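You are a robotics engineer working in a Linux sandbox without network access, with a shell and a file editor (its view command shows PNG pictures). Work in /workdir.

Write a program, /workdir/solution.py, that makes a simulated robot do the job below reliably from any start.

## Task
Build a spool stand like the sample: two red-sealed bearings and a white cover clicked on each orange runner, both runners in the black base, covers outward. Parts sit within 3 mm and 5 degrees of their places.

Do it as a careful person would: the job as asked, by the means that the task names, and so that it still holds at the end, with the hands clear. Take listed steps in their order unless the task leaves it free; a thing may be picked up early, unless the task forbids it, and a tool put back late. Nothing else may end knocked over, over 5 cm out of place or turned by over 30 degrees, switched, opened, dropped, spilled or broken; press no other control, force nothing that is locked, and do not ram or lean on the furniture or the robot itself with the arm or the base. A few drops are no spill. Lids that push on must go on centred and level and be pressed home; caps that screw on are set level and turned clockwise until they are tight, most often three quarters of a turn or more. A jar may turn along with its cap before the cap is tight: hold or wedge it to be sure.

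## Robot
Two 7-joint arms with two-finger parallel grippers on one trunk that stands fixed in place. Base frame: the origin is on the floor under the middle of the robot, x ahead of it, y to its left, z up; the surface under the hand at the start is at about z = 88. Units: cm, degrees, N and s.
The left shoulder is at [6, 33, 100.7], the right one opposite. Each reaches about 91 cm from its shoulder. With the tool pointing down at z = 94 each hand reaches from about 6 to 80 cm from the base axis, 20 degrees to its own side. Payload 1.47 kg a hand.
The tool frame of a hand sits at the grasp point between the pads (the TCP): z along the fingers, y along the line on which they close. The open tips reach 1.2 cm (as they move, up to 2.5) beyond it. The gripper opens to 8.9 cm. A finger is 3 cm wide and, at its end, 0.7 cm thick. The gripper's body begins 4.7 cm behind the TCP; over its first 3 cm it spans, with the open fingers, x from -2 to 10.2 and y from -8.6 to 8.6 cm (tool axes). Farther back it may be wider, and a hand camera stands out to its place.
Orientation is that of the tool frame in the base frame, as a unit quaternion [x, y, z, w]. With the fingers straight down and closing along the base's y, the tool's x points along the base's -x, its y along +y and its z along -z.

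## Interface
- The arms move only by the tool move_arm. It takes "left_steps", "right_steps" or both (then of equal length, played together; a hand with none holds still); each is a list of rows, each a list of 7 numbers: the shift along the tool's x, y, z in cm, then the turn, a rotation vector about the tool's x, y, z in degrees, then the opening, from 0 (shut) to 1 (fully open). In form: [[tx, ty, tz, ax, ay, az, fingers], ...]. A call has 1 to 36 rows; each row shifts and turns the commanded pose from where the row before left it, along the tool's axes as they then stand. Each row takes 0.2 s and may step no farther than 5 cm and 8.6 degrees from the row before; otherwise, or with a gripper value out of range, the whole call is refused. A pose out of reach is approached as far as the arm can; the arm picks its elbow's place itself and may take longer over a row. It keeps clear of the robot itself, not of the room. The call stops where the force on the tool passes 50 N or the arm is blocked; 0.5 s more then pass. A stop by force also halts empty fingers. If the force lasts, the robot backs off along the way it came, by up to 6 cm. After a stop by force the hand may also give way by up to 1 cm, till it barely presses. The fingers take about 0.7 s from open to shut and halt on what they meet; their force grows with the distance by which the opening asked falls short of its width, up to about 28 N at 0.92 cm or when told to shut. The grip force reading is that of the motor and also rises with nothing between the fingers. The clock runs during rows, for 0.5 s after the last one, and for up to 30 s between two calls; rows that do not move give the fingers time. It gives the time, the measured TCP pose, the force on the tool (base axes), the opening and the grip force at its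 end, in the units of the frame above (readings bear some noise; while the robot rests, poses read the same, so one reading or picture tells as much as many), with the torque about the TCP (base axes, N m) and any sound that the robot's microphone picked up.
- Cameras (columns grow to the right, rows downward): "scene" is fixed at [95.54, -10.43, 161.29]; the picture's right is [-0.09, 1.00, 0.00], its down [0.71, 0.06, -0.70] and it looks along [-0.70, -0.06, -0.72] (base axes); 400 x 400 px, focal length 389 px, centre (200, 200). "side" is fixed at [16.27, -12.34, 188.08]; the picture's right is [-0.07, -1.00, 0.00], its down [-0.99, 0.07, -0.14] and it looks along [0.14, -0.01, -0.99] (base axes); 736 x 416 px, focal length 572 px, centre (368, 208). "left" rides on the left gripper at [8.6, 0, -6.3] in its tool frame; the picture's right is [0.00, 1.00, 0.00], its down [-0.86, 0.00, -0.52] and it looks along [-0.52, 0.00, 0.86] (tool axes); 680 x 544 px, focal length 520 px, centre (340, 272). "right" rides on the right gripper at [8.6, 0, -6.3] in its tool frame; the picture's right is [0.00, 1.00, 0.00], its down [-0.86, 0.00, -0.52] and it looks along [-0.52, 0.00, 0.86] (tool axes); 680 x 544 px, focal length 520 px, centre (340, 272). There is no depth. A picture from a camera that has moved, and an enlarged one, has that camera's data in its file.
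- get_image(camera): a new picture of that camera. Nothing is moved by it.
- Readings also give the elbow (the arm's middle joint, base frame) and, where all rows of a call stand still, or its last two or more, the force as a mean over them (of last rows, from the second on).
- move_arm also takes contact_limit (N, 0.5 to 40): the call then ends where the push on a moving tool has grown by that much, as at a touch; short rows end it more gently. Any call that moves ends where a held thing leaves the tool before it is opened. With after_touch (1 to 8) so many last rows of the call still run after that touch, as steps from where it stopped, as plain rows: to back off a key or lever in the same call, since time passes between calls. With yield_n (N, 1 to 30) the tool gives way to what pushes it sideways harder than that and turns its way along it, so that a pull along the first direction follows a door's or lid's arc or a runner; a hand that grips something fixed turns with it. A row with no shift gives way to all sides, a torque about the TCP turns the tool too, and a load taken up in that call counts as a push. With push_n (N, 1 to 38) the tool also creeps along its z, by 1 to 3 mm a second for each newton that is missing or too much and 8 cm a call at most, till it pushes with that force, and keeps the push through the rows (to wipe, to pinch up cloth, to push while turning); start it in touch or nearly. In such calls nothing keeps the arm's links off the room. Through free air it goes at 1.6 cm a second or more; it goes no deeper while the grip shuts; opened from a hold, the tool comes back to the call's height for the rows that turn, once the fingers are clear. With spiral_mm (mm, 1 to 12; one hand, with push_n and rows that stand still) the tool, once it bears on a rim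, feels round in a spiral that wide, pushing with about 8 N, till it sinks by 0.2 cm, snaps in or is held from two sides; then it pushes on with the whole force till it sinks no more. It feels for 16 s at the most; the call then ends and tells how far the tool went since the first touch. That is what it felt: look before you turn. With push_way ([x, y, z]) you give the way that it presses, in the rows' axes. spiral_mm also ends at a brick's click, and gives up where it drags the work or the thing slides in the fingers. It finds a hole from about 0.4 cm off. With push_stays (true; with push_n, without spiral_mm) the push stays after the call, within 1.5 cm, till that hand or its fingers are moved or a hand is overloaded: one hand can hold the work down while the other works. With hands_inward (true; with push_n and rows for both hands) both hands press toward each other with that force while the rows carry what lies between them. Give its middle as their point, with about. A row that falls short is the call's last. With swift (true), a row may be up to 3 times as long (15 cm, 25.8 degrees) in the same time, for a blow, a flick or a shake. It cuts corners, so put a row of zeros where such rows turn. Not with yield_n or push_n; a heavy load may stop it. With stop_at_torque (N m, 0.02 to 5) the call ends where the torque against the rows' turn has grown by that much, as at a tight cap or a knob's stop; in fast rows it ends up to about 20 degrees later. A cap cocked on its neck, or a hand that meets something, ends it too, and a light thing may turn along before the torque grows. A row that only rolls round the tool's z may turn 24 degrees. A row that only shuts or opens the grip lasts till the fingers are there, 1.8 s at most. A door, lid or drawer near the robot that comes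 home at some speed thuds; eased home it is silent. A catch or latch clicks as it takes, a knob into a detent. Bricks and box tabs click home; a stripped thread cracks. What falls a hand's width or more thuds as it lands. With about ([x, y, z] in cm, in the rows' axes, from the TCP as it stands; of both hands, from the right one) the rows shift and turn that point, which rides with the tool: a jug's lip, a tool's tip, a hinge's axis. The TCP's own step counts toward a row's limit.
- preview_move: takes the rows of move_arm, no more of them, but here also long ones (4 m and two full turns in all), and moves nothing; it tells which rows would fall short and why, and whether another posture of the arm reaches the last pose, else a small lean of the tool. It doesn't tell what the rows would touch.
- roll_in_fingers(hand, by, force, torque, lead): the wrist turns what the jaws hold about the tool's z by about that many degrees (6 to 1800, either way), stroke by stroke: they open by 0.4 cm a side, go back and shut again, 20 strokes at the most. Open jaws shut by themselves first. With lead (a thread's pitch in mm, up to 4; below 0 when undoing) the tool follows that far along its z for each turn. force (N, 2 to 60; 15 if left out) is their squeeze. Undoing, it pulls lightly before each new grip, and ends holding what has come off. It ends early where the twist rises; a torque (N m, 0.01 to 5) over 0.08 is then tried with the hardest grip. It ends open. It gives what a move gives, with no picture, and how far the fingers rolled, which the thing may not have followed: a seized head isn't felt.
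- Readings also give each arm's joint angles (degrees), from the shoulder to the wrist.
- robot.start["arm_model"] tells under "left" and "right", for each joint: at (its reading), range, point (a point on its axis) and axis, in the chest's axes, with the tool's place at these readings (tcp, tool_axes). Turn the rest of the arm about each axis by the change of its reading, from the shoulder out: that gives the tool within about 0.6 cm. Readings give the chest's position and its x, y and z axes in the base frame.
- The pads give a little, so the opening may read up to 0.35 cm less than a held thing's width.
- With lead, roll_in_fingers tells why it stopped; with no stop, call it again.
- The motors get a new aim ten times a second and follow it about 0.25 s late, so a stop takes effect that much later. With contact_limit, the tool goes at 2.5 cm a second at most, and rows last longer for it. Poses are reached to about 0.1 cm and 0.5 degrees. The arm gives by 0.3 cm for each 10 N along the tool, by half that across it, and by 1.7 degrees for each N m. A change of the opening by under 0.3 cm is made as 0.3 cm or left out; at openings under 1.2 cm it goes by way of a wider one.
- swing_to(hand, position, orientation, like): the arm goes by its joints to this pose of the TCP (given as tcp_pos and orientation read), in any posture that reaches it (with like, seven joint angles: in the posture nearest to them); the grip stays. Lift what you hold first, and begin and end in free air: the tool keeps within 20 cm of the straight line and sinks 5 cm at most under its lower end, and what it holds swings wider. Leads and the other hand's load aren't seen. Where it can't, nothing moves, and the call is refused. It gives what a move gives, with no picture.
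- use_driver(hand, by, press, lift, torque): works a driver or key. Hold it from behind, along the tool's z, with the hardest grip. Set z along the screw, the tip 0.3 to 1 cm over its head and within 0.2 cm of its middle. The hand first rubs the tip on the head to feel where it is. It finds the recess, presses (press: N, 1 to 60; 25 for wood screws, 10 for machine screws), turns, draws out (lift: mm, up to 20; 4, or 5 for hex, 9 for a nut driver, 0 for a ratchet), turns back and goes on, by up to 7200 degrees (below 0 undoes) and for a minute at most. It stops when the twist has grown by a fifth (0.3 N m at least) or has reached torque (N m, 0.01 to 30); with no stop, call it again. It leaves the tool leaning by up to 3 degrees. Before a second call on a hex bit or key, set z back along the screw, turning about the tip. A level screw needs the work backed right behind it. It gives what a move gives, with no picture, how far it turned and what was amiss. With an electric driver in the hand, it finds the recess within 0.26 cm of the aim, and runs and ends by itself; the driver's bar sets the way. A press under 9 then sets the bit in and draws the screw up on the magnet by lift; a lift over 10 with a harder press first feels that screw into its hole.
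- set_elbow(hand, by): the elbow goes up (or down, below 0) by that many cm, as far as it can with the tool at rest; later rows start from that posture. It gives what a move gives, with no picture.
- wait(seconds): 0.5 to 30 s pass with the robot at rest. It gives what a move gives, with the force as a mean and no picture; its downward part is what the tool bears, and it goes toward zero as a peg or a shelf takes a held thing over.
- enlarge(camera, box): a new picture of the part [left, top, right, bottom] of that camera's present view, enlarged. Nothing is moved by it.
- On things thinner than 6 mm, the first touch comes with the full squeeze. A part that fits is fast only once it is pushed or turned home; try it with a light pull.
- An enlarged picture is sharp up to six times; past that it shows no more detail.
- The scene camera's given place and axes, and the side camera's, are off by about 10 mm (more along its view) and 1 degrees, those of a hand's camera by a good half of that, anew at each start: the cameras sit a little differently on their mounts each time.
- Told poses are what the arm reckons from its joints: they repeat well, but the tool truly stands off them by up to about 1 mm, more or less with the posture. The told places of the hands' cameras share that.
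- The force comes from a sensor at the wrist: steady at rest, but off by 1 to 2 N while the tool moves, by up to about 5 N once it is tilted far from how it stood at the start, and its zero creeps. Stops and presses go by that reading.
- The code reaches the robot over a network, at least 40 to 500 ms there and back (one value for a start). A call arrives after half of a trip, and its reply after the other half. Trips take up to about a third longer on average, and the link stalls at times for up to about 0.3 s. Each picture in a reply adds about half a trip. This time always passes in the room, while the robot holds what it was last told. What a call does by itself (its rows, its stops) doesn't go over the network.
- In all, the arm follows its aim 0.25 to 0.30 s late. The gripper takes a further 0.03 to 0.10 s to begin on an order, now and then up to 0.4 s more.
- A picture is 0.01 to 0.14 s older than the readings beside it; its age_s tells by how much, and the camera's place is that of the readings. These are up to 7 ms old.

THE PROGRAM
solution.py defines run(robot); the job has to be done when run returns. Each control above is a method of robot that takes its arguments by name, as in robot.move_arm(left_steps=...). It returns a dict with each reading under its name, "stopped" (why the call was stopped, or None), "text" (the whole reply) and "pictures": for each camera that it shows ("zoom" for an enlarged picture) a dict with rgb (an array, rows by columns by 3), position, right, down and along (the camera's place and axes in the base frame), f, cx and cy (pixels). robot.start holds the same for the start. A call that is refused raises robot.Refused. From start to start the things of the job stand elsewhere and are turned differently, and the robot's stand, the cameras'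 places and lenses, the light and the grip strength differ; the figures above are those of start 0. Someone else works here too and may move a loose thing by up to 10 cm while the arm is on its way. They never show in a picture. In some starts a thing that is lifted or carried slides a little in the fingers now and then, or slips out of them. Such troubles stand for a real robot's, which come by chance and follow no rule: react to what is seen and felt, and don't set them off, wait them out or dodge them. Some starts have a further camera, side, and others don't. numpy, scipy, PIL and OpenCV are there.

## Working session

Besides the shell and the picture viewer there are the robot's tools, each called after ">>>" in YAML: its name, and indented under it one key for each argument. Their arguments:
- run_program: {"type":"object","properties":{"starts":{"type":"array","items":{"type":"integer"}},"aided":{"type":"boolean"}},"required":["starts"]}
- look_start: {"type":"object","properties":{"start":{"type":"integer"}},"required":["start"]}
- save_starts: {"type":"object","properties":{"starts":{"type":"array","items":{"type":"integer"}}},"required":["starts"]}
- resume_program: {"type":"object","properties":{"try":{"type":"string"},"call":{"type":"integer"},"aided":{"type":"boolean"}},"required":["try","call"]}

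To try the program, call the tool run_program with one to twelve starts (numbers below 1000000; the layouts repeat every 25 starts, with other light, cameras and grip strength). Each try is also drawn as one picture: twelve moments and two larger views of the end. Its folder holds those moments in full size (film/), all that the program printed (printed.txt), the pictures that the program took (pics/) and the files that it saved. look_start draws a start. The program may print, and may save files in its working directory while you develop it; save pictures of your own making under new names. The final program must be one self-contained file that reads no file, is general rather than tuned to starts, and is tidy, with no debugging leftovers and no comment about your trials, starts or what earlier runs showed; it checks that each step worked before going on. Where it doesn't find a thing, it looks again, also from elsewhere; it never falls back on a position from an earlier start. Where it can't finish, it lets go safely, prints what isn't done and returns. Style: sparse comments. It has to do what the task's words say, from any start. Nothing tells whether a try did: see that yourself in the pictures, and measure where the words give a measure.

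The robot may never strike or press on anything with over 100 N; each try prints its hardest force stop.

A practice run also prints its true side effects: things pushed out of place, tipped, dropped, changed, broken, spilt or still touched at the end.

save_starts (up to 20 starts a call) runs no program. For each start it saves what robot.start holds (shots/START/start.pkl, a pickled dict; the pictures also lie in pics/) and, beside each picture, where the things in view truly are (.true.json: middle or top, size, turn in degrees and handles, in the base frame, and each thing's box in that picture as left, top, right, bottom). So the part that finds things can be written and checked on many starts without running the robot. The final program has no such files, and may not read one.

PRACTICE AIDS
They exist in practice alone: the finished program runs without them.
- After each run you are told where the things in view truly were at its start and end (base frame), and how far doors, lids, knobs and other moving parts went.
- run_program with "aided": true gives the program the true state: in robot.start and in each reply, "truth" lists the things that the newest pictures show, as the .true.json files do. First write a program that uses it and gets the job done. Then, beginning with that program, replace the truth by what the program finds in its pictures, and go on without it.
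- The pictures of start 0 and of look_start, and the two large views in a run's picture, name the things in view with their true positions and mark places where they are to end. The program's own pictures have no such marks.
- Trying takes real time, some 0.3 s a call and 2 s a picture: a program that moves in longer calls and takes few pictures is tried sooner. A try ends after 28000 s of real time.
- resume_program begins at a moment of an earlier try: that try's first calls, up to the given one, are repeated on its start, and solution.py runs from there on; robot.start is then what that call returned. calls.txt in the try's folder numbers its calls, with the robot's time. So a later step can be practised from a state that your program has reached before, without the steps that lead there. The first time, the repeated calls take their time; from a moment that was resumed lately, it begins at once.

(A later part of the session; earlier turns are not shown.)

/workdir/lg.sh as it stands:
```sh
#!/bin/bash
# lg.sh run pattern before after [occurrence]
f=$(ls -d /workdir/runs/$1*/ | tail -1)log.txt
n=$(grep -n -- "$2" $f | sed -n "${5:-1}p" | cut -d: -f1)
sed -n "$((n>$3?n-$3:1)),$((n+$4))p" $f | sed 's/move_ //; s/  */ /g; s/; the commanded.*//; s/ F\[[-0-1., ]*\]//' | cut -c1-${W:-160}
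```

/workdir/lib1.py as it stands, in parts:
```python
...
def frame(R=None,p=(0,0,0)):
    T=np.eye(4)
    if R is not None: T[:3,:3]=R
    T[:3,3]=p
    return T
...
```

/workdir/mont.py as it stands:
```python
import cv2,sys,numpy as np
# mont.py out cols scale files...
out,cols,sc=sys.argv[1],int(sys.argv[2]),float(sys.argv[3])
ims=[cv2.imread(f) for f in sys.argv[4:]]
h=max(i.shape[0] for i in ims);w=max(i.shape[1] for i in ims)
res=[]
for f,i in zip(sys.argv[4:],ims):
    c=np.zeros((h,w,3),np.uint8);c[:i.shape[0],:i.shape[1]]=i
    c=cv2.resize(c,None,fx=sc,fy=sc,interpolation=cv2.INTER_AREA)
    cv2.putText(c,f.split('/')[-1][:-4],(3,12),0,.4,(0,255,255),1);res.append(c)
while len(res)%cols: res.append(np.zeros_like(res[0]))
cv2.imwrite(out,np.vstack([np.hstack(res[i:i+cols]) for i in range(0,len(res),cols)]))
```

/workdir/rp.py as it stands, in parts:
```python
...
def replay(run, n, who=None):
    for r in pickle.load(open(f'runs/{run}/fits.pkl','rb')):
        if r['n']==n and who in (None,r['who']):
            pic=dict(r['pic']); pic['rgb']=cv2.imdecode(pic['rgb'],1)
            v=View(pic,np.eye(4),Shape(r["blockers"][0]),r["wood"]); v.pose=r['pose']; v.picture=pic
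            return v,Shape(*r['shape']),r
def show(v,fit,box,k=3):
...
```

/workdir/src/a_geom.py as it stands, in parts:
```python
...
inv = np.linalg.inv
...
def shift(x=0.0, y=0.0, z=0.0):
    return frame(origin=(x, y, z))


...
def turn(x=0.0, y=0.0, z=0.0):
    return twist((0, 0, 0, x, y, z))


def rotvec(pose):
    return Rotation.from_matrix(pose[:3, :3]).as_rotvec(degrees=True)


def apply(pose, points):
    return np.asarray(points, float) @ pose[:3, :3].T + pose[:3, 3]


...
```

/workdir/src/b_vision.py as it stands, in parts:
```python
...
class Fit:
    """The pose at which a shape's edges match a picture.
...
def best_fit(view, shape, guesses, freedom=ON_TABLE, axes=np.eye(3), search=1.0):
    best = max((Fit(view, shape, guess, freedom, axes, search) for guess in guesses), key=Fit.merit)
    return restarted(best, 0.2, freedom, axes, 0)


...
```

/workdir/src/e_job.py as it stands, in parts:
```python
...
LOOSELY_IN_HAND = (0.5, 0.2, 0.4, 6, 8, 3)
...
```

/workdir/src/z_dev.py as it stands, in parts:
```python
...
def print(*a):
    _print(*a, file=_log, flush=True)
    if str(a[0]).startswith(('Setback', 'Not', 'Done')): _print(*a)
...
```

```bash
cd /workdir && cat runs/025_start1049/printed.txt | cut -c1-120; W=190 ./lg.sh 025_start1049 "cannot get the runner" 62 3
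```

```text
Setback: a runner slipped out of the left hand.
Setback: a bearing slipped out of the left hand.
Setback: a cover slipped out of the right hand.
Setback: a base slipped out of the right hand.
Setback: the right hand cannot get the runner onto its seat.
JUDGE [[0.03, 0.03], [0.06, 0.06], [0.06, 0.13, 0.08, 0.06]]
calls 457 cpu 85 overhang -0.8
 #317 568.3 r (63.56,-12.16,94.99 y-13.3 t175.2) F[-0.3, -0.7, -0.7] w2.8 j7=35 e-28,125 
 #318 570.7 r (63.61,-12.14,94.72 y-13.3 t175.3) F[-0.3, -0.5, 1.0] w2.8 j7=35 e-28,125 8 TOUCH 
 #319 571.6 r (63.56,-12.16,95.17 y-13.3 t175.1) F[-0.1, -0.8, -1.1] w2.8 j7=35 e-28,125 
 #320 572.9 r (63.57,-11.83,95.01 y-13.9 t175.9) F[-0.1, -0.3, -0.7] w2.8 j7=36 e-28,125 
 #321 574.3 r (63.66,-11.88,95.01 y-13.8 t175.2) F[-0.1, -0.3, -0.7] w2.8 j7=36 e-28,125 
 #322 576.8 r (63.66,-11.91,94.72 y-13.8 t175.2) F[-0.3, -0.2, 1.0] w2.8 j7=36 e-28,125 8 TOUCH 
 #323 577.7 r (63.66,-11.94,95.10 y-13.3 t175.3) F[0.0, -0.1, -0.6] w2.8 j7=35 e-28,125 
 #324 579.0 r (63.30,-11.78,95.09 y-13.7 t175.6) F[-0.1, -0.4, -0.7] w2.8 j7=36 e-28,125 
 #325 581.6 r (63.38,-11.73,94.68 y-13.3 t175.5) F[0.1, 0.1, 0.9] w2.8 j7=36 e-28,125 8 TOUCH 
 #326 582.5 r (63.29,-11.84,95.17 y-13.3 t175.5) F[-0.1, -0.5, -0.9] w2.8 j7=36 e-28,125 
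 #327 583.6 r (63.31,-11.82,97.24 y-13.4 t175.4) F[-0.3, -0.4, -0.3] w2.8 j7=36 e-28,125 
 #328 585.4 r (64.95,-6.24,101.94 y-13.8 t175.4) F[-0.2, -0.4, -0.9] w2.8 j7=40 e-25,123 
 fit#329 refit (62.79,-13.95,87.98 y166.7 t0.0) d[-0.27 0.07 0.09][ 0. 0. -0.24] s0.98 n544
 fit#330 <genexpr> (64.49,-7.30,97.78 y165.6 t91.4) d[-0.27 0.12 -0.09][ 1.53 -1.22 -6. ] s0.56 n100
 fit#330 <genexpr> (64.33,-7.16,97.56 y166.6 t90.1) d[-0.09 -0.1 0.01][ 0.13 -0.14 -0.44] s0.62 n113
 fit#330 measure_hold (64.45,-7.30,97.86 y165.5 t91.6) d[-1.03 0.26 -0.11][ 1.72 -1.31 -4.03] s0.50 n98
 #331 590.6 r (63.64,-12.14,95.86 y-13.7 t175.8) F[-0.2, -0.4, -0.9] w2.8 j7=35 e-28,125 
 fit#332 <genexpr> (63.11,-13.15,91.90 y165.7 t91.5) d[-0.14 0.42 -0.07][ 1.4 -0.99 -3.25] s0.53 n92
 fit#332 <genexpr> (62.81,-12.96,91.53 y166.9 t89.7) d[0.2 0.06 0.05][-0.46 0.29 -0.45] s0.69 n122
 fit#332 measure_hold (63.12,-13.16,91.91 y165.7 t91.6) d[-0.95 0.48 -0.07][ 1.47 -0.99 -2.87] s0.54 n92
 #333 594.9 r (63.87,-12.15,95.12 y-13.7 t175.8) F[-0.4, -0.3, -1.1] w2.8 j7=35 e-28,125 
 #334 596.2 r (63.88,-12.15,95.17 y-14.2 t176.5) F[-0.2, -0.7, -0.6] w2.8 j7=36 e-28,125 
 #335 598.9 r (63.93,-12.15,94.73 y-14.2 t176.0) F[-0.2, -0.2, 0.5] w2.8 j7=36 e-28,125 8 TOUCH 
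 #336 599.9 r (63.92,-12.17,95.22 y-14.2 t176.4) F[0.0, -0.6, -1.0] w2.8 j7=36 e-28,125 
 #337 601.2 r (63.61,-12.16,95.08 y-13.7 t176.4) F[-0.2, -0.4, -1.1] w2.8 j7=35 e-28,125 
 #338 603.8 r (63.64,-12.11,94.73 y-13.7 t176.4) F[-0.6, 0.1, 1.3] w2.8 j7=36 e-28,125 8 TOUCH 
 #339 604.7 r (63.59,-12.14,95.21 y-13.7 t176.4) F[-0.3, -0.2, -0.7] w2.8 j7=36 e-28,125 
 #340 606.1 r (63.81,-12.45,95.11 y-13.7 t176.4) F[-0.4, 0.0, -1.0] w2.8 j7=35 e-28,125 
 #341 608.5 r (63.90,-12.40,94.76 y-14.2 t176.4) F[-0.5, -0.4, 1.3] w2.8 j7=36 e-28,125 8 TOUCH 
 #342 609.6 r (63.79,-12.45,95.17 y-14.3 t176.5) F[-0.3, -0.3, -1.0] w2.8 j7=36 e-28,125 
 #343 611.1 r (64.10,-12.28,95.13 y-13.9 t176.2) F[-0.6, -0.7, -1.0] w2.8 j7=35 e-28,125 
 #344 613.8 r (64.15,-12.19,94.74 y-13.7 t175.8) F[-0.3, 0.0, 0.9] w2.8 j7=35 e-28,125 8 TOUCH 
 #345 614.7 r (64.07,-12.25,95.15 y-13.8 t176.3) F[-0.7, -0.5, -0.8] w2.8 j7=35 e-28,125 
 #346 616.0 r (63.93,-11.94,95.20 y-13.7 t176.1) F[-0.2, -0.5, -0.7] w2.8 j7=36 e-28,125 
 #347 618.6 r (63.99,-11.94,94.73 y-13.8 t176.1) F[0.0, -0.3, 0.8] w2.8 j7=36 e-28,125 8 TOUCH 
 #348 619.5 r (63.94,-11.95,95.14 y-13.8 t176.6) F[0.1, -0.2, -0.7] w2.8 j7=35 e-28,124 
 #349 620.6 r (63.91,-11.95,97.23 y-13.8 t176.5) F[-0.4, -0.4, -0.9] w2.8 j7=35 e-28,125 
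 #350 622.4 r (65.50,-6.33,102.03 y-13.8 t176.5) F[0.0, -0.4, -1.0] w2.8 j7=40 e-25,122 
 fit#351 refit (62.89,-13.90,88.00 y166.7 t0.0) d[-0.09 -0.07 0.02][0. 0. 0.02] s0.95 n530
 fit#352 <genexpr> (64.91,-7.36,97.90 y165.7 t91.6) d[-0.33 0.19 -0.13][ 1.65 -1.2 -4.31] s0.56 n100
 fit#352 <genexpr> (64.77,-7.23,97.78 y166.6 t90.3) d[-0.16 0.07 -0.03][ 0.3 -0.2 1.62] s0.61 n108
 fit#352 measure_hold (64.86,-7.36,98.20 y165.2 t92.4) d[-1.07 0.53 -0.15][ 2.49 -1.64 0.2 ] s0.51 n85
 #353 627.6 r (63.68,-12.02,95.83 y-13.9 t175.0) F[-0.3, -0.3, -0.9] w2.8 j7=36 e-28,125 
 fit#354 <genexpr> (63.21,-13.10,91.83 y165.6 t91.6) d[-0.18 0.26 -0.13][ 1.52 -1.04 -3.99] s0.54 n94
 fit#354 <genexpr> (63.01,-12.95,91.51 y166.7 t89.9) d[ 0.05 -0.06 -0.02][-0.15 0.12 -0.63] s0.67 n120
 fit#354 measure_hold (63.40,-13.15,91.68 y165.7 t91.4) d[-1.17 0.18 -0.14][ 1.35 -0.95 -5.7 ] s0.54 n98
 #355 631.8 r (63.83,-12.06,95.16 y-13.9 t175.0) F[-0.4, -0.3, -0.9] w2.8 j7=36 e-28,125 
 #356 634.5 r (63.88,-12.04,94.72 y-13.9 t175.3) F[-0.7, -0.4, 0.7] w2.8 j7=36 e-28,125 8 TOUCH 
 #357 635.4 r (63.78,-12.08,95.22 y-13.9 t175.3) F[0.0, -0.5, -0.9] w2.8 j7=36 e-28,125 
 #358 636.8 r (63.64,-12.01,95.12 y-13.9 t175.6) F[0.2, -0.3, -1.0] w2.8 j7=36 e-28,125 
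 #359 639.3 r (63.75,-11.97,94.72 y-13.9 t175.6) F[0.4, -0.1, 0.4] w2.8 j7=36 e-28,125 8 TOUCH 
 #360 640.2 r (63.68,-12.02,95.12 y-13.9 t175.6) F[-0.4, -0.4, -1.1] w2.8 j7=36 e-28,125 
 #361 641.6 r (63.72,-12.21,95.22 y-13.9 t175.2) F[-0.5, -0.2, -0.9] w2.8 j7=36 e-28,125 
 #362 644.1 r (63.81,-12.18,94.73 y-13.9 t175.3) F[-0.2, -0.6, 0.7] w2.8 j7=36 e-28,125 8 TOUCH 
 #363 645.2 r (63.70,-12.15,95.20 y-13.9 t175.2) F[-0.2, -0.3, -0.8] w2.8 j7=36 e-28,125 
 #364 646.6 r (63.95,-12.11,95.17 y-14.0 t175.6) F[0.0, -0.5, -0.7] w2.8 j7=36 e-28,125 
 #365 649.1 r (63.98,-12.06,94.73 y-13.9 t175.5) F[-0.7, -0.6, 0.8] w2.8 j7=36 e-28,125 8 TOUCH 
 #366 650.1 r (63.93,-12.11,95.12 y-13.9 t175.4) F[-0.5, -0.3, -1.2] w2.8 j7=36 e-28,125 
 #367 651.4 r (63.85,-11.91,95.15 y-13.9 t175.1) F[-0.3, -0.1, -0.8] w2.8 j7=36 e-28,125 
 #368 654.0 r (63.87,-11.89,94.72 y-13.9 t175.1) F[-0.5, -0.3, 0.2] w2.8 j7=36 e-28,125 8 TOUCH 
 #369 655.0 r (63.83,-11.91,95.21 y-14.0 t175.1) F[0.1, -0.7, -0.8] w2.8 j7=36 e-28,125 
 #370 656.1 r (63.81,-11.92,97.15 y-13.9 t175.1) F[-0.5, -0.5, -0.7] w2.8 j7=36 e-28,125 
Setback: the right hand cannot get the runner onto its seat.
> put_aside R
> put_down R (64.99,-4.03,88.77 y166.7 t50.0)
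 #371 658.4 r (64.97,-6.06,95.34 y-16.1 t138.1) F[-0.3, -0.9, -0.6] w2.8 j7=1 e-32,126 
```

```bash
cd /workdir && cat src/b_vision.py
```

```text
# ---------------------------------------------------------------- seeing

ON_TABLE = (3, 3, 0.1, 0, 0, 30)
FLUSH = (3, 3, 0.02, 0, 0, 30)
ANYHOW = (3, 3, 1.5, 10, 10, 30)


def ramp(values, zero, one):
    return np.clip((values - zero) / (one - zero), 0, 1)


def told_pose(picture):
    axes = np.column_stack([picture[key] for key in ('right', 'down', 'along')])
    return frame(Rotation.from_matrix(axes).as_matrix(), picture['position'])


class Camera:
    """The lens of a picture, set at a pose, with the things that may stand in its view."""

    def __init__(self, picture, pose, blockers):
        self.pose, self.blockers = pose, blockers
        self.f, self.middle = picture['f'], np.array([picture['cx'], picture['cy']]) - 0.5
        self.size = np.array(np.shape(picture['rgb'])[1::-1])

    def project(self, points, camera=None):
        local = apply(inv(self.pose if camera is None else camera), points)
        return self.middle + self.f * local[..., :2] / np.maximum(local[..., 2:], 0.5)

    def depth(self, points):
        return apply(inv(self.pose), points)[..., 2]

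    def on_plane(self, pixels, z):
        rays = np.c_[(pixels - self.middle) / self.f, np.ones(len(pixels))] @ self.pose[:3, :3].T
        return self.pose[:3, 3] + rays * (z - self.pose[2, 3]) / np.minimum(rays[:, 2:], -0.05)

    def scale(self, point):
        return self.f / max(self.depth(point), 1.0)

    def inside(self, pixels, margin=0):
        return np.all((pixels >= margin) & (pixels <= self.size - 1 - margin), -1)

    def mask(self, shape):
        mask = np.zeros(self.size[::-1], np.uint8)
        for _, points in shape.solids:
            if self.depth(points).min() > 1:
                cv2.fillConvexPoly(mask, cv2.convexHull(np.rint(self.project(points)).astype(np.int32)), 1)
        return mask > 0

    def first_hits(self, solids, pixels):
        """For each pixel's ray, the depth and the colour of the nearest solid."""
        rays = np.c_[(pixels - self.middle) / self.f, np.ones(len(pixels))]
        depth, colours = np.full(len(pixels), np.inf), np.full(len(pixels), '', 'U6')
        to_camera = inv(self.pose)
        for colour, points in solids:
            faces = ConvexHull(apply(to_camera, points)).equations
            slope = rays @ faces[:, :3].T
            cut = -faces[:, 3] / np.where(abs(slope) < 1e-9, 1e-9, slope)
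            enter, leave = np.where(slope < 0, cut, 0).max(1), np.where(slope >= 0, cut, np.inf).min(1)
            hit = (enter < leave) & (enter < depth)
            depth[hit], colours[hit] = enter[hit], colour
        return depth, colours

    def share_seen(self, shape, pose):
        """How much of the shape lies in the picture and behind nothing."""
        grid = np.array(list(itertools.product(np.linspace(0.04, 0.96, 7), np.linspace(0.1, 0.9, 4), (0.2, 0.9))))
        points = apply(pose, shape.points.min(0) + grid * np.ptp(shape.points, axis=0))
        pixels = self.project(points)
        free = self.first_hits(self.blockers.solids, pixels)[0] > self.depth(points) - 0.5
        return np.mean(self.inside(pixels, 12) & free)


def smoothed(picture):
    return cv2.GaussianBlur(np.asarray(picture['rgb'], np.float32), (0, 0), 0.8) + 6


def tones_of(rgb):
    """Red against green, green against blue, and brightness, all as logarithms."""
    return np.log(rgb) @ np.float32([[1, 0, 0], [-1, 1, 1], [0, -1, 0]])


def wood_tone(pictures):
    """The warmest colour that fills a good share of the pictures."""
    tones = np.concatenate([tones_of(smoothed(picture)[::4, ::4]) for picture in pictures])
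    warmth = tones[..., :2].sum(-1)
    low, high = np.percentile(warmth, (75, 90))
    return np.median(tones[(warmth > low) & (warmth < high)], 0)


class View(Camera):
    """A hand camera's picture, with colours judged against the wood of the table."""

    def __init__(self, picture, correction, blockers, wood):
        self.picture, self.told = picture, told_pose(picture)
        super().__init__(picture, self.told @ correction, blockers)
        rgb = smoothed(picture)
        tones, (red, green, blue) = tones_of(rgb), cv2.split(rgb)
        woody = np.all(abs(tones - wood)[..., :2] < (0.11, 0.12), -1)
        self.wood = np.median(tones[woody][::7], 0) if woody.mean() > 0.12 else wood
        warm, yellow, light = cv2.split(tones - self.wood)
        grey = ramp(warm + yellow, -0.1, -0.26)
        self.likeness = {
            'orange': ramp(warm, 0.15, 0.35) * ramp(yellow, -0.02, 0.1),
            'red': ramp(warm - yellow, 0.15, 0.33) * ramp(yellow, 0.08, -0.02),
            'white': grey * ramp(light, -1.25, -0.95),
            'black': np.maximum(grey * ramp(light, 0.0, -0.3), ramp(light, -0.6, -0.9)),
            'bright': grey * ramp(light, -0.45, -0.2),
            'wood': ramp(abs(warm - 0.03), 0.14, 0.08) * ramp(abs(yellow - 0.03), 0.18, 0.1) * (light > -1.1),
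        }
        self.lit, self.channels = light > -0.65, np.log([red, green, blue])
        # Linear mixes that vanish on the surroundings, so that shadows do not shift an edge.
        self.signal = {
            'orange': red - np.exp(self.wood[0]) * green,
            'red': red - green,
            'white': blue - 0.7 * np.exp(-self.wood[0] - self.wood[1]) * red,
            'black': -40 * np.log(red),
            'hole': -40 * np.log(green),
            'crease': 40 * np.log(red),
        }

    def behind(self, shapes):
        """The same view, with these shapes in its way as well."""
        view = copy.copy(self)
        view.blockers = sum(shapes, self.blockers)
        return view

    def sample(self, image, pixels):
        pixels = np.asarray(pixels, np.float32)
        grid = pixels.reshape(len(pixels), -1, 2)
        values = cv2.remap(image, grid, None, cv2.INTER_LINEAR, borderMode=cv2.BORDER_REPLICATE)
        return values.reshape(pixels.shape[:-1])


def along_curve(points, pixels, spacing):
    """Evenly spread points of a closed convex curve, and the outward normals of its picture."""
    sides = np.roll(pixels, -1, 0) - pixels
    lengths = norm(sides, axis=1) + 1e-9
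    ends = np.cumsum(lengths)
    count = max(int(ends[-1] / spacing), 12)
    places = (np.arange(count) + 0.5) * ends[-1] / count
    side = np.searchsorted(ends, places)
    rest = ((ends[side] - places) / lengths[side])[:, None]
    sense = np.sign(np.sum(pixels[:, 0] * sides[:, 1] - pixels[:, 1] * sides[:, 0]))
    normals = sense * sides[side, ::-1] * (1, -1) / lengths[side, None]
    return points[side] * rest + np.roll(points, -1, 0)[side] * (1 - rest), normals


def visible_edges(view, shape, pose, fine=True):
    """Points of the shape at which the picture should change colour: points, normals, colours."""
    placed = shape.at(pose)
    spacing = np.clip(0.12 * view.scale(placed.centre), 2.5, 8)
    curves = []
    for colour, points in placed.solids:
        if colour != 'steel':
            pixels = view.project(points)
            hull = cv2.convexHull(pixels.astype(np.float32), returnPoints=False)[:, 0]
            curves.append((*along_curve(points[hull], pixels[hull], spacing), colour))
    for colour, points, face, side in placed.marks:
        if (fine or colour == 'red') and angle_between(face, view.pose[:3, 3] - points[0]) < 68:
            points, normals = along_curve(points, view.project(points), 0.7 * spacing)
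            curves.append((points, side * normals, colour))
    if not curves:
        return np.zeros((0, 3)), np.zeros((0, 2)), np.zeros(0, 'U6')
    points, normals = (np.vstack([curve[i] for curve in curves]) for i in (0, 1))
    colours = np.concatenate([[colour] * len(spread) for spread, _, colour in curves])
    pixels = view.project(points)
    probes = np.vstack([pixels + reach * normals for reach in (-2, 1, 3, 7)])
    depth, behind = (a.reshape(4, -1) for a in view.first_hits(placed.solids + view.blockers.solids, probes))
    hidden = (depth < view.depth(points) - 0.3) & (behind != colours)
    blends = (behind[1:] == colours) | ((behind[1:] == 'steel') & (colours == 'white'))
    keep = view.inside(pixels, 5) & ~hidden[:3].any(0) & ~blends[:2].any(0)
    # A side face that shows only as a thin strip has two edges that cannot be told apart.
    crease, same = colours == 'crease', behind[1:] == behind[0]
    strip = crease & same[0] & ~same[2]
    beside = (cdist(pixels, pixels[strip]) < 8) & (normals @ normals[strip].T > 0.95)
    keep &= ~beside.any(1) & (~crease | same.all(0))
    return apply(inv(pose), points[keep]), normals[keep], colours[keep]


def find_edges(view, pixels, normals, colours, reach):
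    """How far along each normal the picture's edge lies; NaN where there is none."""
    steps = np.arange(-int(reach) - 6, int(reach) + 6.1, 0.5)
    lines, across = pixels[:, None] + steps[:, None] * normals[:, None], normals[:, None, ::-1] * (1.5, -1.5)
    offsets = np.full(len(pixels), np.nan)

    def fall(image, rows):
        signal = sum(view.sample(image, lines[rows] + k * across[rows]) for k in (-1, 0, 1)) / 3
        return -ndimage.gaussian_filter1d(signal, 1.5, axis=1, order=1)

    def note_peaks(rows, strength, allowed):
        peak = np.where(allowed, strength, -np.inf).argmax(1).clip(1, len(steps) - 2)
        before, top, after = (strength[np.arange(len(rows)), peak + k] for k in (-1, 0, 1))
        found = np.any(allowed, -1) & (top >= before) & (top >= after) & (top > 0.5)
        exact = steps[peak] + 0.25 * (after - before) / np.maximum(2 * top - before - after, 1e-6)
        offsets[rows[found]] = exact[found]

    for colour in set(colours):
        rows = np.flatnonzero(colours == colour)
        strength, allowed = fall(view.signal[colour], rows), abs(steps) <= min(reach, 5)
        if colour in view.likeness:
            likeness = view.sample(view.likeness[colour], lines[rows])
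            change = ndimage.correlate1d(likeness, np.r_[np.ones(8), 0, -np.ones(8)] / 8, axis=1, mode='nearest')
            score = change * (abs(steps) <= reach) * (1 - 0.3 * abs(steps) / reach)
            allowed = (abs(steps - steps[score.argmax(1), None]) <= 3) & (score.max(1, keepdims=True) > 0.25)
        note_peaks(rows, abs(strength) if colour == 'crease' else strength, allowed)
    # In shade or gloss a colour is lost; close to the expected place any clear edge will do.
    rows = np.flatnonzero(np.isnan(offsets) & (colours != 'red') & (colours != 'crease'))
    if reach < 6 and len(rows):
        note_peaks(rows, 30 * norm([fall(channel, rows) for channel in view.channels], axis=0), abs(steps) <= 3)
    return offsets


class Fit:
    """The pose at which a shape's edges match a picture.

    freedom gives the expected error of the guess along and about `axes`; 0 holds that part fixed.
    """

    def __init__(self, view, shape, guess, freedom=ON_TABLE, axes=np.eye(3), search=1.0):
        self.view, self.shape, self.pose, self.score, self.count = view, shape, guess, 0.0, 0
        pivot = frame(axes, apply(guess, shape.centre))
        local, freedom = inv(pivot) @ guess, np.array(freedom, float)
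        scale = view.scale(pivot[:3, 3])
        state = np.zeros(6)

        def posed(values):
            return pivot @ twist(values * freedom) @ local

        for part in (1, 0.7, 0.35, 0.15, 0, 0) if search else (0, 0, 0):
            reach = max(part * search * scale, 4)
            points, normals, colours = visible_edges(view, shape, posed(state), reach < 6 and part < 0.3)
            if len(points) < 12:
                return
            pixels = view.project(apply(posed(state), points))
            offsets = find_edges(view, pixels, normals, colours, reach)
            seen = np.isfinite(offsets)
            if seen.sum() < 10:
                return
            points, normals, targets = points[seen], normals[seen], (pixels + offsets[:, None] * normals)[seen]

            def misses(values):
                return np.sum((view.project(apply(posed(values), points)) - targets) * normals, 1)

            miss = misses(state)
            slopes = np.column_stack([(misses(state + 1e-3 * unit) - miss) / 1e-3 for unit in np.eye(6)])
            for softness in (1, 0.5, 0.3, 0.2, 0.15):
                weighted = slopes.T * 0.3 / (1 + (miss / (softness * reach)) ** 2) * (4 / reach) ** 2
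                state -= np.linalg.solve(weighted @ slopes + np.eye(6), weighted @ miss + state)
                miss = misses(state)
        close = abs(miss) < max(1.3, 0.035 * scale)
        weights = np.where(colours == 'crease', 0.3, 1.0)
        self.pose, self.count, self.score = posed(state), int(close.sum()), weights[seen][close].sum() / weights.sum()
        self.points, self.normals, self.targets = points[close], normals[close], targets[close]

    def merit(self):
        return self.score * min(self.count, 40)

    def convincing(self, least):
        """Most of the shape is in view, its edges match and its faces have the right colours."""
        view, placed = self.view, self.shape.at(self.pose)
        if self.score < least or self.count < 30 or view.share_seen(self.shape, self.pose) < 0.4:
            return False
        pixels = np.argwhere(view.mask(placed))[::11, ::-1]
        colours = view.first_hits(placed.solids + view.blockers.solids, pixels)[1]
        return all(view.sample(view.likeness[colour], pixels[colours == colour]).mean() > 0.55
                   for colour, share in (('orange', 0.15), ('black', 0.15), ('white', 0.45))
                   if np.mean(colours == colour) > share)

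    def stands_alone(self):
        """There is mostly wood around it and no runner on it, so it is no piece of something bigger."""
        view, placed = self.view, self.shape.at(self.pose)
        gap = ndimage.distance_transform_edt(~view.mask(placed)) / view.scale(placed.centre)
        around = (gap > 0.35) & (gap < 1.1) & ~view.mask(view.blockers)
        bare = self.shape is SHAPES['runner'] or view.likeness['orange'][gap == 0].mean() < 0.15
        return bare and around.any() and view.likeness['wood'][around].mean() > 0.65


def best_fit(view, shape, guesses, freedom=ON_TABLE, axes=np.eye(3), search=1.0):
    best = max((Fit(view, shape, guess, freedom, axes, search) for guess in guesses), key=Fit.merit)
    return restarted(best, 0.2, freedom, axes, 0)


def restarted(fit, distance, freedom, axes, search):
    """A middling fit may have caught on a shadow or a seam of the table; tries again from round about."""
    nearby = [fit.pose @ shift(*step) for step in circle((0, 0), distance, 4)] if 0.3 < fit.score < 0.8 else []
    return max([fit] + [Fit(fit.view, fit.shape, guess, freedom, axes, search) for guess in nearby], key=Fit.merit)


def blobs(view, colours, known):
    """Pixel lists of the patches that have one of these colours and belong to no known shape."""
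    mask = np.uint8((sum(view.likeness[colour] for colour in colours) > 0.5) & ~view.mask(sum(known, view.blockers)))
    if colours == ('red',):
        mask = cv2.morphologyEx(mask, cv2.MORPH_CLOSE, np.ones((7, 7)))
    else:
        mask = cv2.morphologyEx(mask, cv2.MORPH_OPEN, np.ones((7, 7)))
    count, labels, stats, _ = cv2.connectedComponentsWithStats(mask)
    return [np.argwhere(labels == i)[:, ::-1] for i in range(1, count) if stats[i, cv2.CC_STAT_AREA] > 15]


def detect(view, part, table, freedom=ON_TABLE, rest=np.eye(4), known=()):
    """Fits of all things in the picture that look like this part lying on the table."""
    shape, found = part.shape, []
    lying = apply(rest, shape.points)
    low, high = lying.min(0), lying.max(0)
    middle, length = (low + high) / 2, high[0] - low[0]
    for pixels in blobs(view, part.colours, known):
        spots = view.on_plane(pixels, table + 0.75 * (high[2] - low[2]))[:, :2]
        spread, directions = np.linalg.eigh(np.cov(spots.T))
        if not 0.55 * length < np.sqrt(12 * spread[1]) < 1.3 * length:
            continue
        yaw = heading(directions[:, 1])
        guesses = [shift(*spots.mean(0), table) @ turn(z=yaw) @ shift(-middle[0], -middle[1], -low[2]) @ rest
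                   for yaw in {'bearing': (0,), 'base': (yaw,)}.get(part.kind, (yaw, yaw + 180))]
        fit = best_fit(view, shape, guesses, part.limited(freedom), search=part.search)
        if fit.convincing(0.85 - 0.25 * view.share_seen(shape, fit.pose)):
            found.append(fit)
    return found


def detect_loose(view, table, freedom):
    return [(kind, fit) for kind in SHAPES for fit in detect(view, Part(kind), table, freedom)
            if kind == 'bearing' or fit.stands_alone()]


def grouped(fits, scatter):
    """Sorts fits from one view after another by the thing that they show."""
    groups = []
    for fit in fits:
        gaps = [norm((last.pose - fit.pose)[:2, 3]) if last.shape is fit.shape else np.inf for *_, last in groups]
        if min(gaps, default=np.inf) < scatter:
            groups[np.argmin(gaps)].append(fit)
        else:
            groups.append([fit])
    return groups


def camera_correction(groups, table):
    """The camera's offset on its mount, from fits of resting parts seen from several sides."""
    def misses(values):
        result = []
        for fits, (x, y, yaw) in zip(groups, values[6:].reshape(-1, 3)):
            pose = shift(x, y, table - fits[0].pose[2, 3]) @ fits[0].pose @ turn(z=yaw)
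            for fit in fits:
                flip = turn(z=180 * (pose[:3, 0] @ fit.pose[:3, 0] < 0))
                pixels = fit.view.project(apply(pose @ flip, fit.points), fit.view.told @ twist(values[:6]))
                result.append(np.sum((pixels - fit.targets) * fit.normals, 1))
        return np.concatenate(result + [0.1 * values])

    solved = least_squares(misses, np.zeros(6 + 3 * len(groups)), loss='soft_l1')
    return twist(solved.x[:6]), np.percentile(abs(solved.fun), 90)


def shows_right_face(view, part, pose):
    """An open runner's outline fits from both sides, but only its back is smooth."""
    if part.kind != 'runner' or 'cover' in part.mounted or not part.fallen:
        return True
    grid = np.array(list(itertools.product(np.linspace(-3.2, 3.2, 65), np.linspace(0.7, 2.9, 23), [PLATE / 2])))
    light = view.sample(view.channels[0], view.project(apply(pose, grid))).reshape(65, -1)
    fine, coarse = (ndimage.gaussian_filter(light, blur, mode='nearest') for blur in (1, 3.2))
    return (np.percentile(abs(fine - coarse), 90) > 0.015) == (apply(inv(pose), view.pose[:3, 3])[2] > 0)


def with_true_face(view, pose):
    """A cover's outline is the same from both sides; only the rib tells which face is up."""
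    flipped = pose @ shift(z=PLATE) @ turn(y=180)
    up, down = (pose, flipped) if pose[2, 2] > 0 else (flipped, pose)
    grid = np.array(list(itertools.product(np.linspace(-1.9, 1.9, 21), np.arange(1.55, 2.8, 0.05), [PLATE + RIB / 3])))
    light = view.sample(view.channels[1], view.project(apply(up, grid))).reshape(21, -1)
    profile = np.median(light - ndimage.gaussian_filter1d(light, 5, axis=1, mode='nearest'), 0)
    return up if np.ptp(profile[3:-3]) > 0.04 else down
```

```bash
cd /workdir && cat rp.py dv.py; grep -n "genexpr\|measure_hold\|hand_over\|> mount" runs/025_start1049/log.txt | awk -F: '$1>380 && $1<480' | cut -c1-150 | head -30; ls runs/025_start1049/ | grep -c fit; python3 mont.py v/m.png 2 0.8 runs/025_start1049/fit0332.jpg runs/025_start1049/fit0354.jpg
```

```text
from dv import *
def replay(run, n, who=None):
    for r in pickle.load(open(f'runs/{run}/fits.pkl','rb')):
        if r['n']==n and who in (None,r['who']):
            pic=dict(r['pic']); pic['rgb']=cv2.imdecode(pic['rgb'],1)
            v=View(pic,np.eye(4),Shape(r["blockers"][0]),r["wood"]); v.pose=r['pose']; v.picture=pic
            return v,Shape(*r['shape']),r
def show(v,fit,box,k=3):
    im=cv2.cvtColor(np.asarray(v.picture['rgb'],np.uint8),cv2.COLOR_RGB2BGR)
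    im=cv2.resize(np.uint8(255*(im[box[1]:box[3],box[0]:box[2]]/255.)**0.7),None,fx=k,fy=k,interpolation=cv2.INTER_CUBIC)
    P=lambda u: tuple(int(x) for x in np.rint((u-box[:2]+0.5)*k-0.5))
    for u in v.project(apply(fit.pose,visible_edges(v,fit.shape,fit.pose)[0])): cv2.circle(im,P(u),1,(255,0,0),-1)
    if fit.count:
        for u in fit.targets: cv2.circle(im,P(u),1,(0,255,0),-1)
    return im
import pickle,glob,time,sys
exec(''.join(open(f).read() for f in sorted(glob.glob('src/[a-y]_*.py'))))
np.set_printoptions(suppress=True,precision=3,linewidth=200)
KIND={'runner':'runner','runner cover':'cover','stand base':'base','red-sealed bearing':'bearing'}
def tpose(t):
    k=KIND[t['name']];c=SHAPES[k].centre
    return k,shift(*t['centre'][:2],88)@turn(z=t['yaw'])@shift(-c[0],-c[1])
def draw(rgb,view,items):
    im=cv2.cvtColor(np.asarray(rgb,np.uint8),cv2.COLOR_RGB2BGR)
    for shape,pose in items:
        p,n,c=visible_edges(view,shape,pose)
        for u in view.project(apply(pose,p)): cv2.circle(im,tuple(np.rint(u).astype(int)),1,(0,255,0),-1)
    return im
import json
from PIL import Image
def load(p):
    p=p[:-4] if p.endswith('.png') else p
    j=json.load(open(p+'.json')); j['rgb']=np.array(Image.open(p+'.png').convert('RGB')); return j
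CAMT=frame(Rotation.from_matrix(np.column_stack([[0,1,0],[-.856,0,-.517],[-.517,0,.856]])).as_matrix(),(8.6,0,-6.3))
def mkview(p,corr=np.eye(4),opening=8.88,wood=None):
    pic=load(p); v=View(pic,corr,finger_shape(8).at(shift(z=500)),wood_tone([pic]) if wood is None else wood); v.blockers=finger_shape(opening).at(v.told@inv(CAMT)); v.picture=pic; return v
385:    fit#308 <genexpr> (61.27,-22.96,97.45 y166.5 t91.5) d[-0.02 -0.63  0.2 ][ 1.37 -0.24  4.12] s0.68 n120
386:    fit#308 <genexpr> (61.40,-23.16,98.35 y166.8 t91.2) d[-0.18  0.27  0.03][ 1.07  0.02 -0.12] s0.26 n46
387:    fit#308 measure_hold (61.22,-22.95,97.45 y166.5 t91.6) d[-0.77 -0.63  0.18][ 1.52 -0.25  4.01] s0.70 n123
389:    fit#310 <genexpr> (63.06,-13.16,91.66 y165.7 t91.0) d[-0.27  0.23 -0.12][ 1.05 -0.91 -5.77] s0.56 n101
390:    fit#310 <genexpr> (62.80,-13.01,91.45 y166.6 t90.2) d[ 0.02  0.02 -0.04][0.19 0.03 0.31] s0.71 n127
410:    fit#330 <genexpr> (64.49,-7.30,97.78 y165.6 t91.4) d[-0.27  0.12 -0.09][ 1.53 -1.22 -6.  ] s0.56 n100
411:    fit#330 <genexpr> (64.33,-7.16,97.56 y166.6 t90.1) d[-0.09 -0.1   0.01][ 0.13 -0.14 -0.44] s0.62 n113
412:    fit#330 measure_hold (64.45,-7.30,97.86 y165.5 t91.6) d[-1.03  0.26 -0.11][ 1.72 -1.31 -4.03] s0.50 n98
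414:    fit#332 <genexpr> (63.11,-13.15,91.90 y165.7 t91.5) d[-0.14  0.42 -0.07][ 1.4  -0.99 -3.25] s0.53 n92
415:    fit#332 <genexpr> (62.81,-12.96,91.53 y166.9 t89.7) d[0.2  0.06 0.05][-0.46  0.29 -0.45] s0.69 n122
416:    fit#332 measure_hold (63.12,-13.16,91.91 y165.7 t91.6) d[-0.95  0.48 -0.07][ 1.47 -0.99 -2.87] s0.54 n92
436:    fit#352 <genexpr> (64.91,-7.36,97.90 y165.7 t91.6) d[-0.33  0.19 -0.13][ 1.65 -1.2  -4.31] s0.56 n100
437:    fit#352 <genexpr> (64.77,-7.23,97.78 y166.6 t90.3) d[-0.16  0.07 -0.03][ 0.3  -0.2   1.62] s0.61 n108
438:    fit#352 measure_hold (64.86,-7.36,98.20 y165.2 t92.4) d[-1.07  0.53 -0.15][ 2.49 -1.64  0.2 ] s0.51 n85
440:    fit#354 <genexpr> (63.21,-13.10,91.83 y165.6 t91.6) d[-0.18  0.26 -0.13][ 1.52 -1.04 -3.99] s0.54 n94
441:    fit#354 <genexpr> (63.01,-12.95,91.51 y166.7 t89.9) d[ 0.05 -0.06 -0.02][-0.15  0.12 -0.63] s0.67 n120
442:    fit#354 measure_hold (63.40,-13.15,91.68 y165.7 t91.4) d[-1.17  0.18 -0.14][ 1.35 -0.95 -5.7 ] s0.54 n98
79
```

View /workdir/v/m.png

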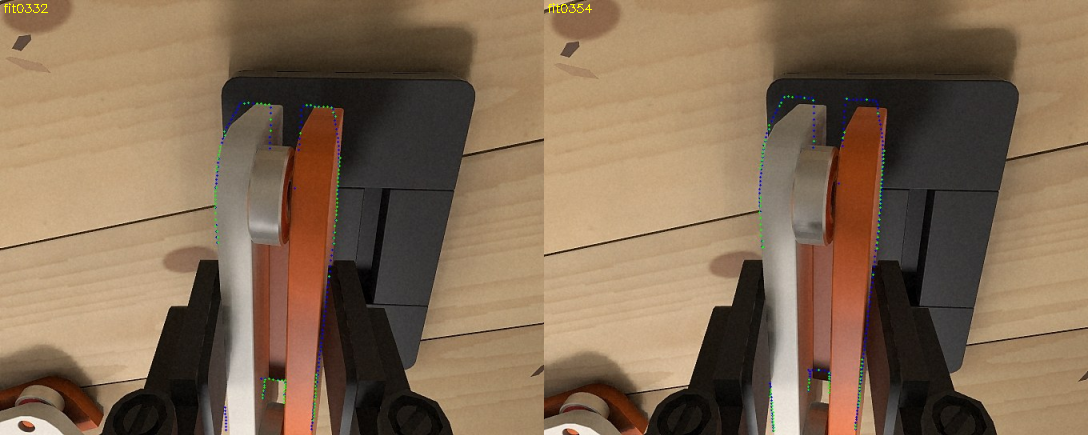

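```bash
cd /workdir && W=150 ./lg.sh 025_start1049 "fit#308" 26 6; cat > t23.py <<'EOF'
from rp import *
ims=[]
for n in (332,354):
    v,shape,r=replay('025_start1049',n,'<genexpr>')
    g=r['guesses'][0]; axes=r['a'][1]; fr=r['a'][0]
    tool=frame(axes, apply(g,(0.7,3.6,1.35)))
    res=[]
    for x in (-1.2,-0.6,0,0.6,1.2):
      for z in (-0.6,0,0.6):
        for a in (-8,0,8):
            f=Fit(v,shape,tool@shift(x,0,z)@turn(y=a)@inv(tool)@g,fr,axes,0.3)
            d=inv(g)@f.pose; res.append((f.score,f.count,d[:3,3].round(2),rotvec(d).round(1),f))
    res.sort(key=lambda t:-t[0])
    print(n,fr)
    for t in res[:6]: print(round(t[0],2),*t[1:4])
    ims.append(show(v,res[0][4],np.array([230,100,470,544]),2))
    f=Fit(v,shape,g,fr,axes,0); ims.append(show(v,f,np.array([230,100,470,544]),2))
cv2.imwrite('v/m.png',np.hstack(ims))
EOF
python3 t23.py
```

```text
 #285 516.9 r (64.10,-11.34,95.06 y-14.0 t179.4) F[-0.4, -0.4, -0.6] w2.73 j7=36 e-27,123 
 fit#286 <genexpr> (63.05,-12.46,91.46 y166.7 t90.0) d[-0.04 -0.05 -0.01][-0.05 0.01 0.19] s0.88 n148
 fit#286 <genexpr> (63.05,-12.46,91.46 y166.7 t90.0) d[-0.04 -0.05 -0.01][-0.05 0.02 0.2 ] s0.86 n144
 #287 518.7 r (64.01,-11.32,94.37 y-14.0 t179.4) F[0.0, -0.1, -0.9] w2.73 j7=36 e-27,123 
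FORCED fastened runner(62.96,-12.44,90.77 y166.7 t90.0)
 #288 519.8 r (64.02,-11.31,94.41 y-14.0 t179.4) F[0.2, 0.2, 0.4] w4.2 j7=36 e-27,123 
 #289 525.6 r (64.02,-11.31,94.40 y-14.0 t179.4) F[0.1, 0.2, 0.5] w2.8 j7=36 e-27,123 
 #290 527.4 r (64.04,-11.32,94.40 y-14.0 t179.4) F[0.3, -0.1, 0.7] w2.8 j7=36 e-27,123 8 TOUCH 
 #291 528.3 r (64.05,-11.30,94.79 y-14.0 t179.4) F[-0.3, -0.1, -1.2] w2.8 j7=36 e-27,123 
 #292 529.7 r (63.97,-11.27,94.42 y-13.6 t179.7) F[0.1, -0.4, 0.3] w2.8 j7=36 e-27,123 
 #293 531.6 r (64.00,-11.28,94.40 y-13.6 t179.7) F[0.2, -0.1, 1.0] w2.8 j7=36 e-27,123 8 TOUCH 
 #294 532.5 r (63.94,-11.28,94.77 y-13.6 t179.7) F[-0.5, -0.2, -0.9] w2.8 j7=36 e-27,123 
 #295 533.9 r (64.05,-11.40,94.41 y-14.1 t179.7) F[0.0, -0.3, -0.5] w2.8 j7=36 e-27,123 
 #296 536.1 r (64.12,-11.37,94.29 y-14.3 t179.4) F[-0.7, -0.3, 1.1] w2.8 j7=36 e-27,123 8 TOUCH 
 #297 537.0 r (64.01,-11.34,94.75 y-14.2 t179.5) F[-0.1, -0.5, -1.1] w2.8 j7=36 e-27,123 
 #298 538.3 r (64.18,-11.42,94.42 y-13.7 t179.3) F[0.2, -0.5, -0.3] w2.8 j7=35 e-27,123 
 #299 539.7 r (64.23,-11.30,94.35 y-13.7 t179.2) F[-0.3, -0.4, -0.7] w2.8 j7=36 e-27,123 
 #300 541.9 r (64.20,-11.26,94.20 y-13.8 t179.4) F[0.0, 0.1, 0.9] w2.8 j7=36 e-27,123 8 TOUCH 
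 #301 542.9 r (64.22,-11.28,94.70 y-13.8 t179.5) F[-0.2, -0.2, -1.0] w2.8 j7=36 e-27,123 
 #302 544.2 r (64.11,-11.19,94.39 y-13.8 t179.5) F[-0.6, -0.5, -0.6] w2.8 j7=36 e-27,123 
 #303 546.5 r (64.18,-11.14,94.23 y-13.9 t179.7) F[-0.2, -0.1, 1.1] w2.8 j7=36 e-27,123 8 TOUCH 
 #304 547.4 r (64.07,-11.20,94.59 y-13.9 t179.4) F[-0.3, -0.2, -0.8] w2.8 j7=36 e-27,123 
 #305 548.5 r (64.04,-11.15,96.62 y-13.9 t179.4) F[-0.4, 0.0, -0.5] w2.8 j7=36 e-27,123 
 #306 550.5 r (62.27,-22.02,101.67 y-13.9 t179.4) F[-0.2, 0.1, -0.8] w2.8 j7=25 e-31,126 
 fit#307 refit (62.59,-13.88,87.98 y166.9 t0.0) d[0.1 0.57 0.04][0. 0. 0.12] s0.77 n449
 restart s0.77 -> s0.84 (62.54,-13.82,87.90 y166.9 t0.0)
 fit#308 <genexpr> (61.27,-22.96,97.45 y166.5 t91.5) d[-0.02 -0.63 0.2 ][ 1.37 -0.24 4.12] s0.68 n120
 fit#308 <genexpr> (61.40,-23.16,98.35 y166.8 t91.2) d[-0.18 0.27 0.03][ 1.07 0.02 -0.12] s0.26 n46
 fit#308 measure_hold (61.22,-22.95,97.45 y166.5 t91.6) d[-0.77 -0.63 0.18][ 1.52 -0.25 4.01] s0.70 n123
 #309 556.3 r (63.53,-12.09,95.73 y-13.9 t175.7) F[-0.2, -0.5, -0.9] w2.8 j7=36 e-28,125 
 fit#310 <genexpr> (63.06,-13.16,91.66 y165.7 t91.0) d[-0.27 0.23 -0.12][ 1.05 -0.91 -5.77] s0.56 n101
 fit#310 <genexpr> (62.80,-13.01,91.45 y166.6 t90.2) d[ 0.02 0.02 -0.04][0.19 0.03 0.31] s0.71 n127
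 #311 559.0 r (63.46,-12.01,95.02 y-13.8 t175.3) F[-0.2, -0.4, -0.6] w2.8 j7=36 e-28,125 
332 [0.5 0.1 0.3 1.  6.  1. ]
0.7 124 [0.2  0.05 0.05] [-0.4  0.3 -0.5]
0.7 123 [0.2  0.04 0.05] [-0.4  0.3 -0.6]
0.7 123 [0.2  0.05 0.05] [-0.4  0.3 -0.4]
0.69 123 [0.2  0.04 0.05] [-0.5  0.3 -0.4]
0.69 122 [0.19 0.05 0.06] [-0.5  0.3 -0.2]
0.69 122 [0.2  0.05 0.05] [-0.5  0.3 -0.5]
354 [0.5 0.1 0.3 1.  6.  1. ]
0.69 123 [ 0.06 -0.07 -0.02] [-0.2  0.1 -0.6]
0.68 121 [ 0.05 -0.07 -0.02] [-0.2  0.1 -0.6]
0.66 118 [ 0.05 -0.06 -0.02] [-0.2  0.1 -0.6]
0.65 89 [0.55 0.79 0.12] [-1. -1. 10.]
0.65 117 [ 0.08 -0.08 -0.02] [-0.2  0.1 -1.2]
0.65 115 [ 0.16 -0.1   0.  ] [-0.6  0.2 -2.1]
```

View /workdir/v/m.png

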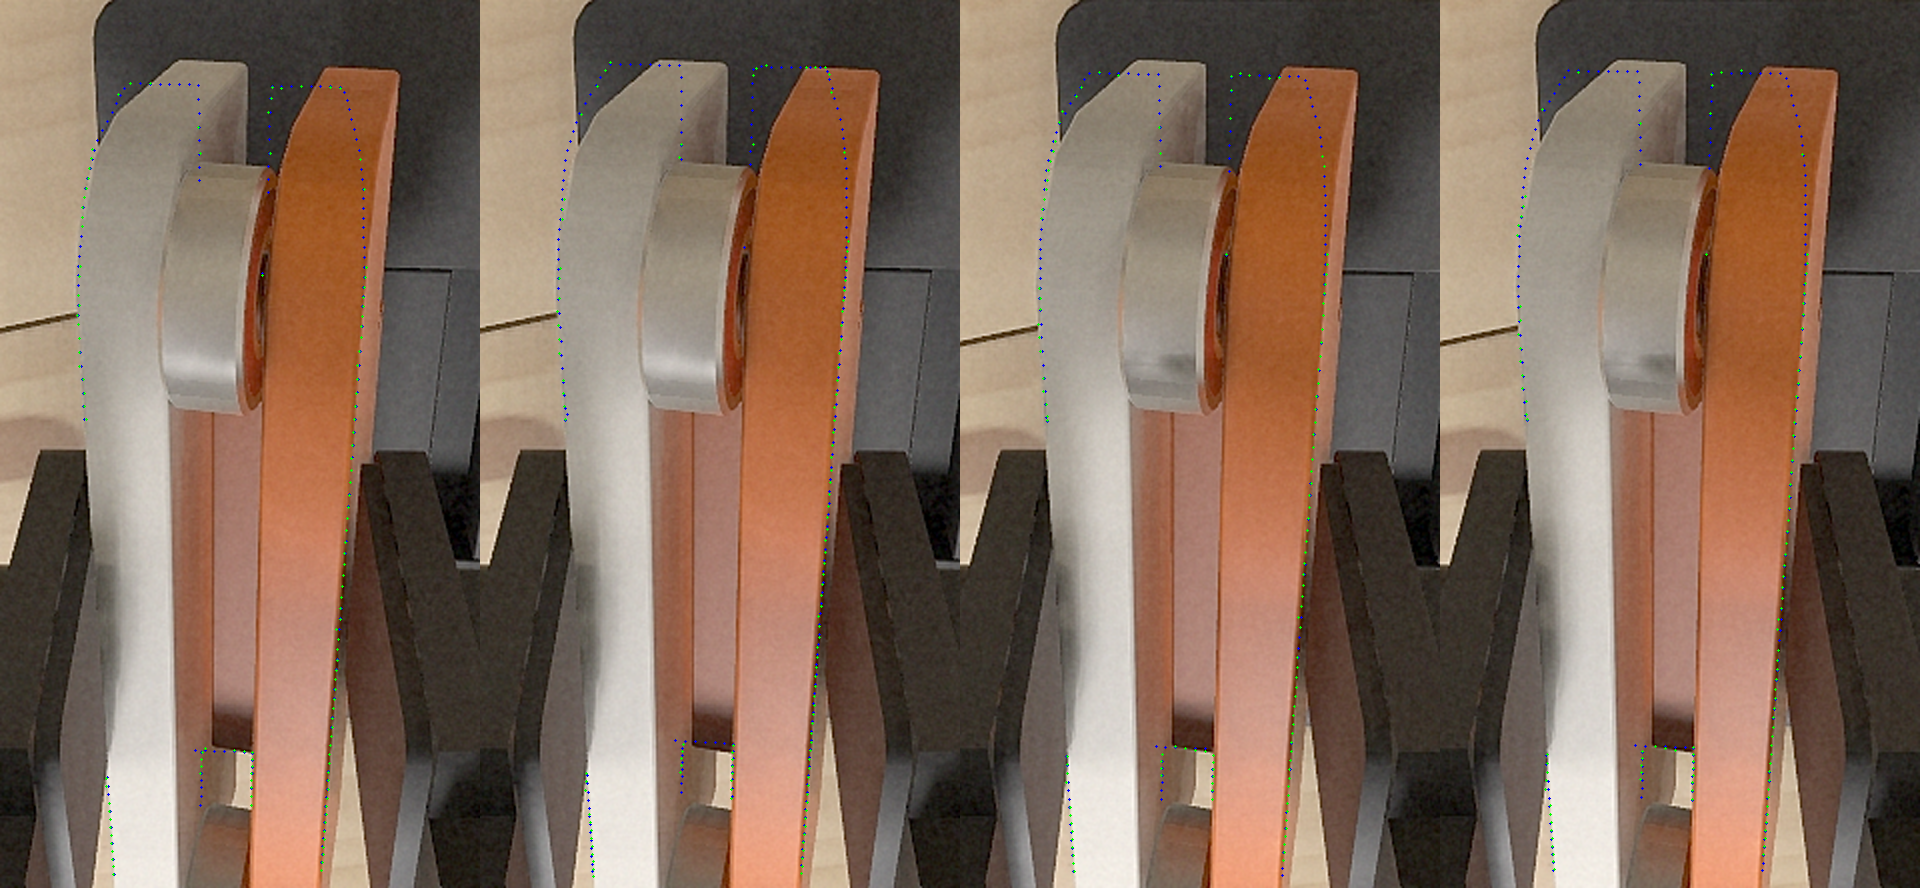

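```bash
cd /workdir && cat > t23.py <<'EOF'
from rp import *
for n in (310,330,332,354):
    try: v,shape,r=replay('025_start1049',n,'<genexpr>')
    except TypeError: continue
    g=r['guesses'][0]; axes=r['a'][1]; fr=r['a'][0]
    tool=frame(axes, apply(g,(0.7,3.6,1.35)))
    for name,guesses,free,search in (('shift',[tool@shift(x,0,z)@inv(tool)@g for x in (-0.8,-0.4,0,0.4,0.8) for z in (0,0.4)],2*np.array(LOOSELY_IN_HAND),0.8),
        ('roll',[tool@turn(x=a)@inv(tool)@g for a in (-8,0,8)],np.array(LOOSELY_IN_HAND),0.8),
        ('roll2',[tool@turn(x=a)@inv(tool)@g for a in (-8,0,8)],2*np.array(LOOSELY_IN_HAND),0.4)):
        f=best_fit(v,shape,guesses,free,axes,search); d=inv(g)@f.pose
        print(n,name,round(f.score,2),f.count,d[:3,3].round(2),rotvec(d).round(1))
EOF
python3 t23.py; echo; cat runs/02[56]*/log.txt | grep -c "fit#.*<genexpr>"; grep -h "fit#.* measure_hold" runs/026*/log.txt | cut -c1-130
```

```text
310 shift 0.8 144 [-0.16  0.48 -0.59] [ 9.4  0.  -1. ]
310 roll 0.65 127 [-0.08 -0.15 -0.62] [12.7 -0.5 -3.1]
310 roll2 0.64 126 [-0.09 -0.15 -0.61] [12.7 -0.6 -3.1]
330 shift 0.62 124 [-0.18  0.34 -0.5 ] [ 8.4 -0.3 -1.6]
330 roll 0.57 106 [ 0.   -0.13 -0.5 ] [12.8 -1.2  0.9]
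330 roll2 0.83 148 [-0.15  0.34 -0.53] [ 9.  -0.1 -0.1]
332 shift 0.79 143 [-0.09  0.51 -0.5 ] [ 8.7  0.3 -0.5]
332 roll 0.56 110 [ 0.01 -0.14 -0.52] [12.2 -0.3 -2.6]
332 roll2 0.56 110 [ 0.01 -0.11 -0.53] [12.1 -0.2 -2.2]
354 shift 0.81 157 [-0.14  0.39 -0.55] [ 8.6  0.  -2.1]
354 roll 0.81 154 [-0.15  0.39 -0.55] [ 8.7  0.  -2.1]
354 roll2 0.57 111 [-0.03 -0.25 -0.58] [12.2 -0.4 -3.1]

1086
    fit#99 measure_hold (59.14,8.26,97.56 y-178.5 t4.3) d[-2.86 -0.05 -0.03][ 1.01 -4.06  1.27] s0.41 n90
    fit#259 measure_hold (62.93,-11.95,90.48 y174.6 t1.0) d[-0.71 -0.09  0.01][ 0.89 -0.18 -0.31] s0.61 n187
```

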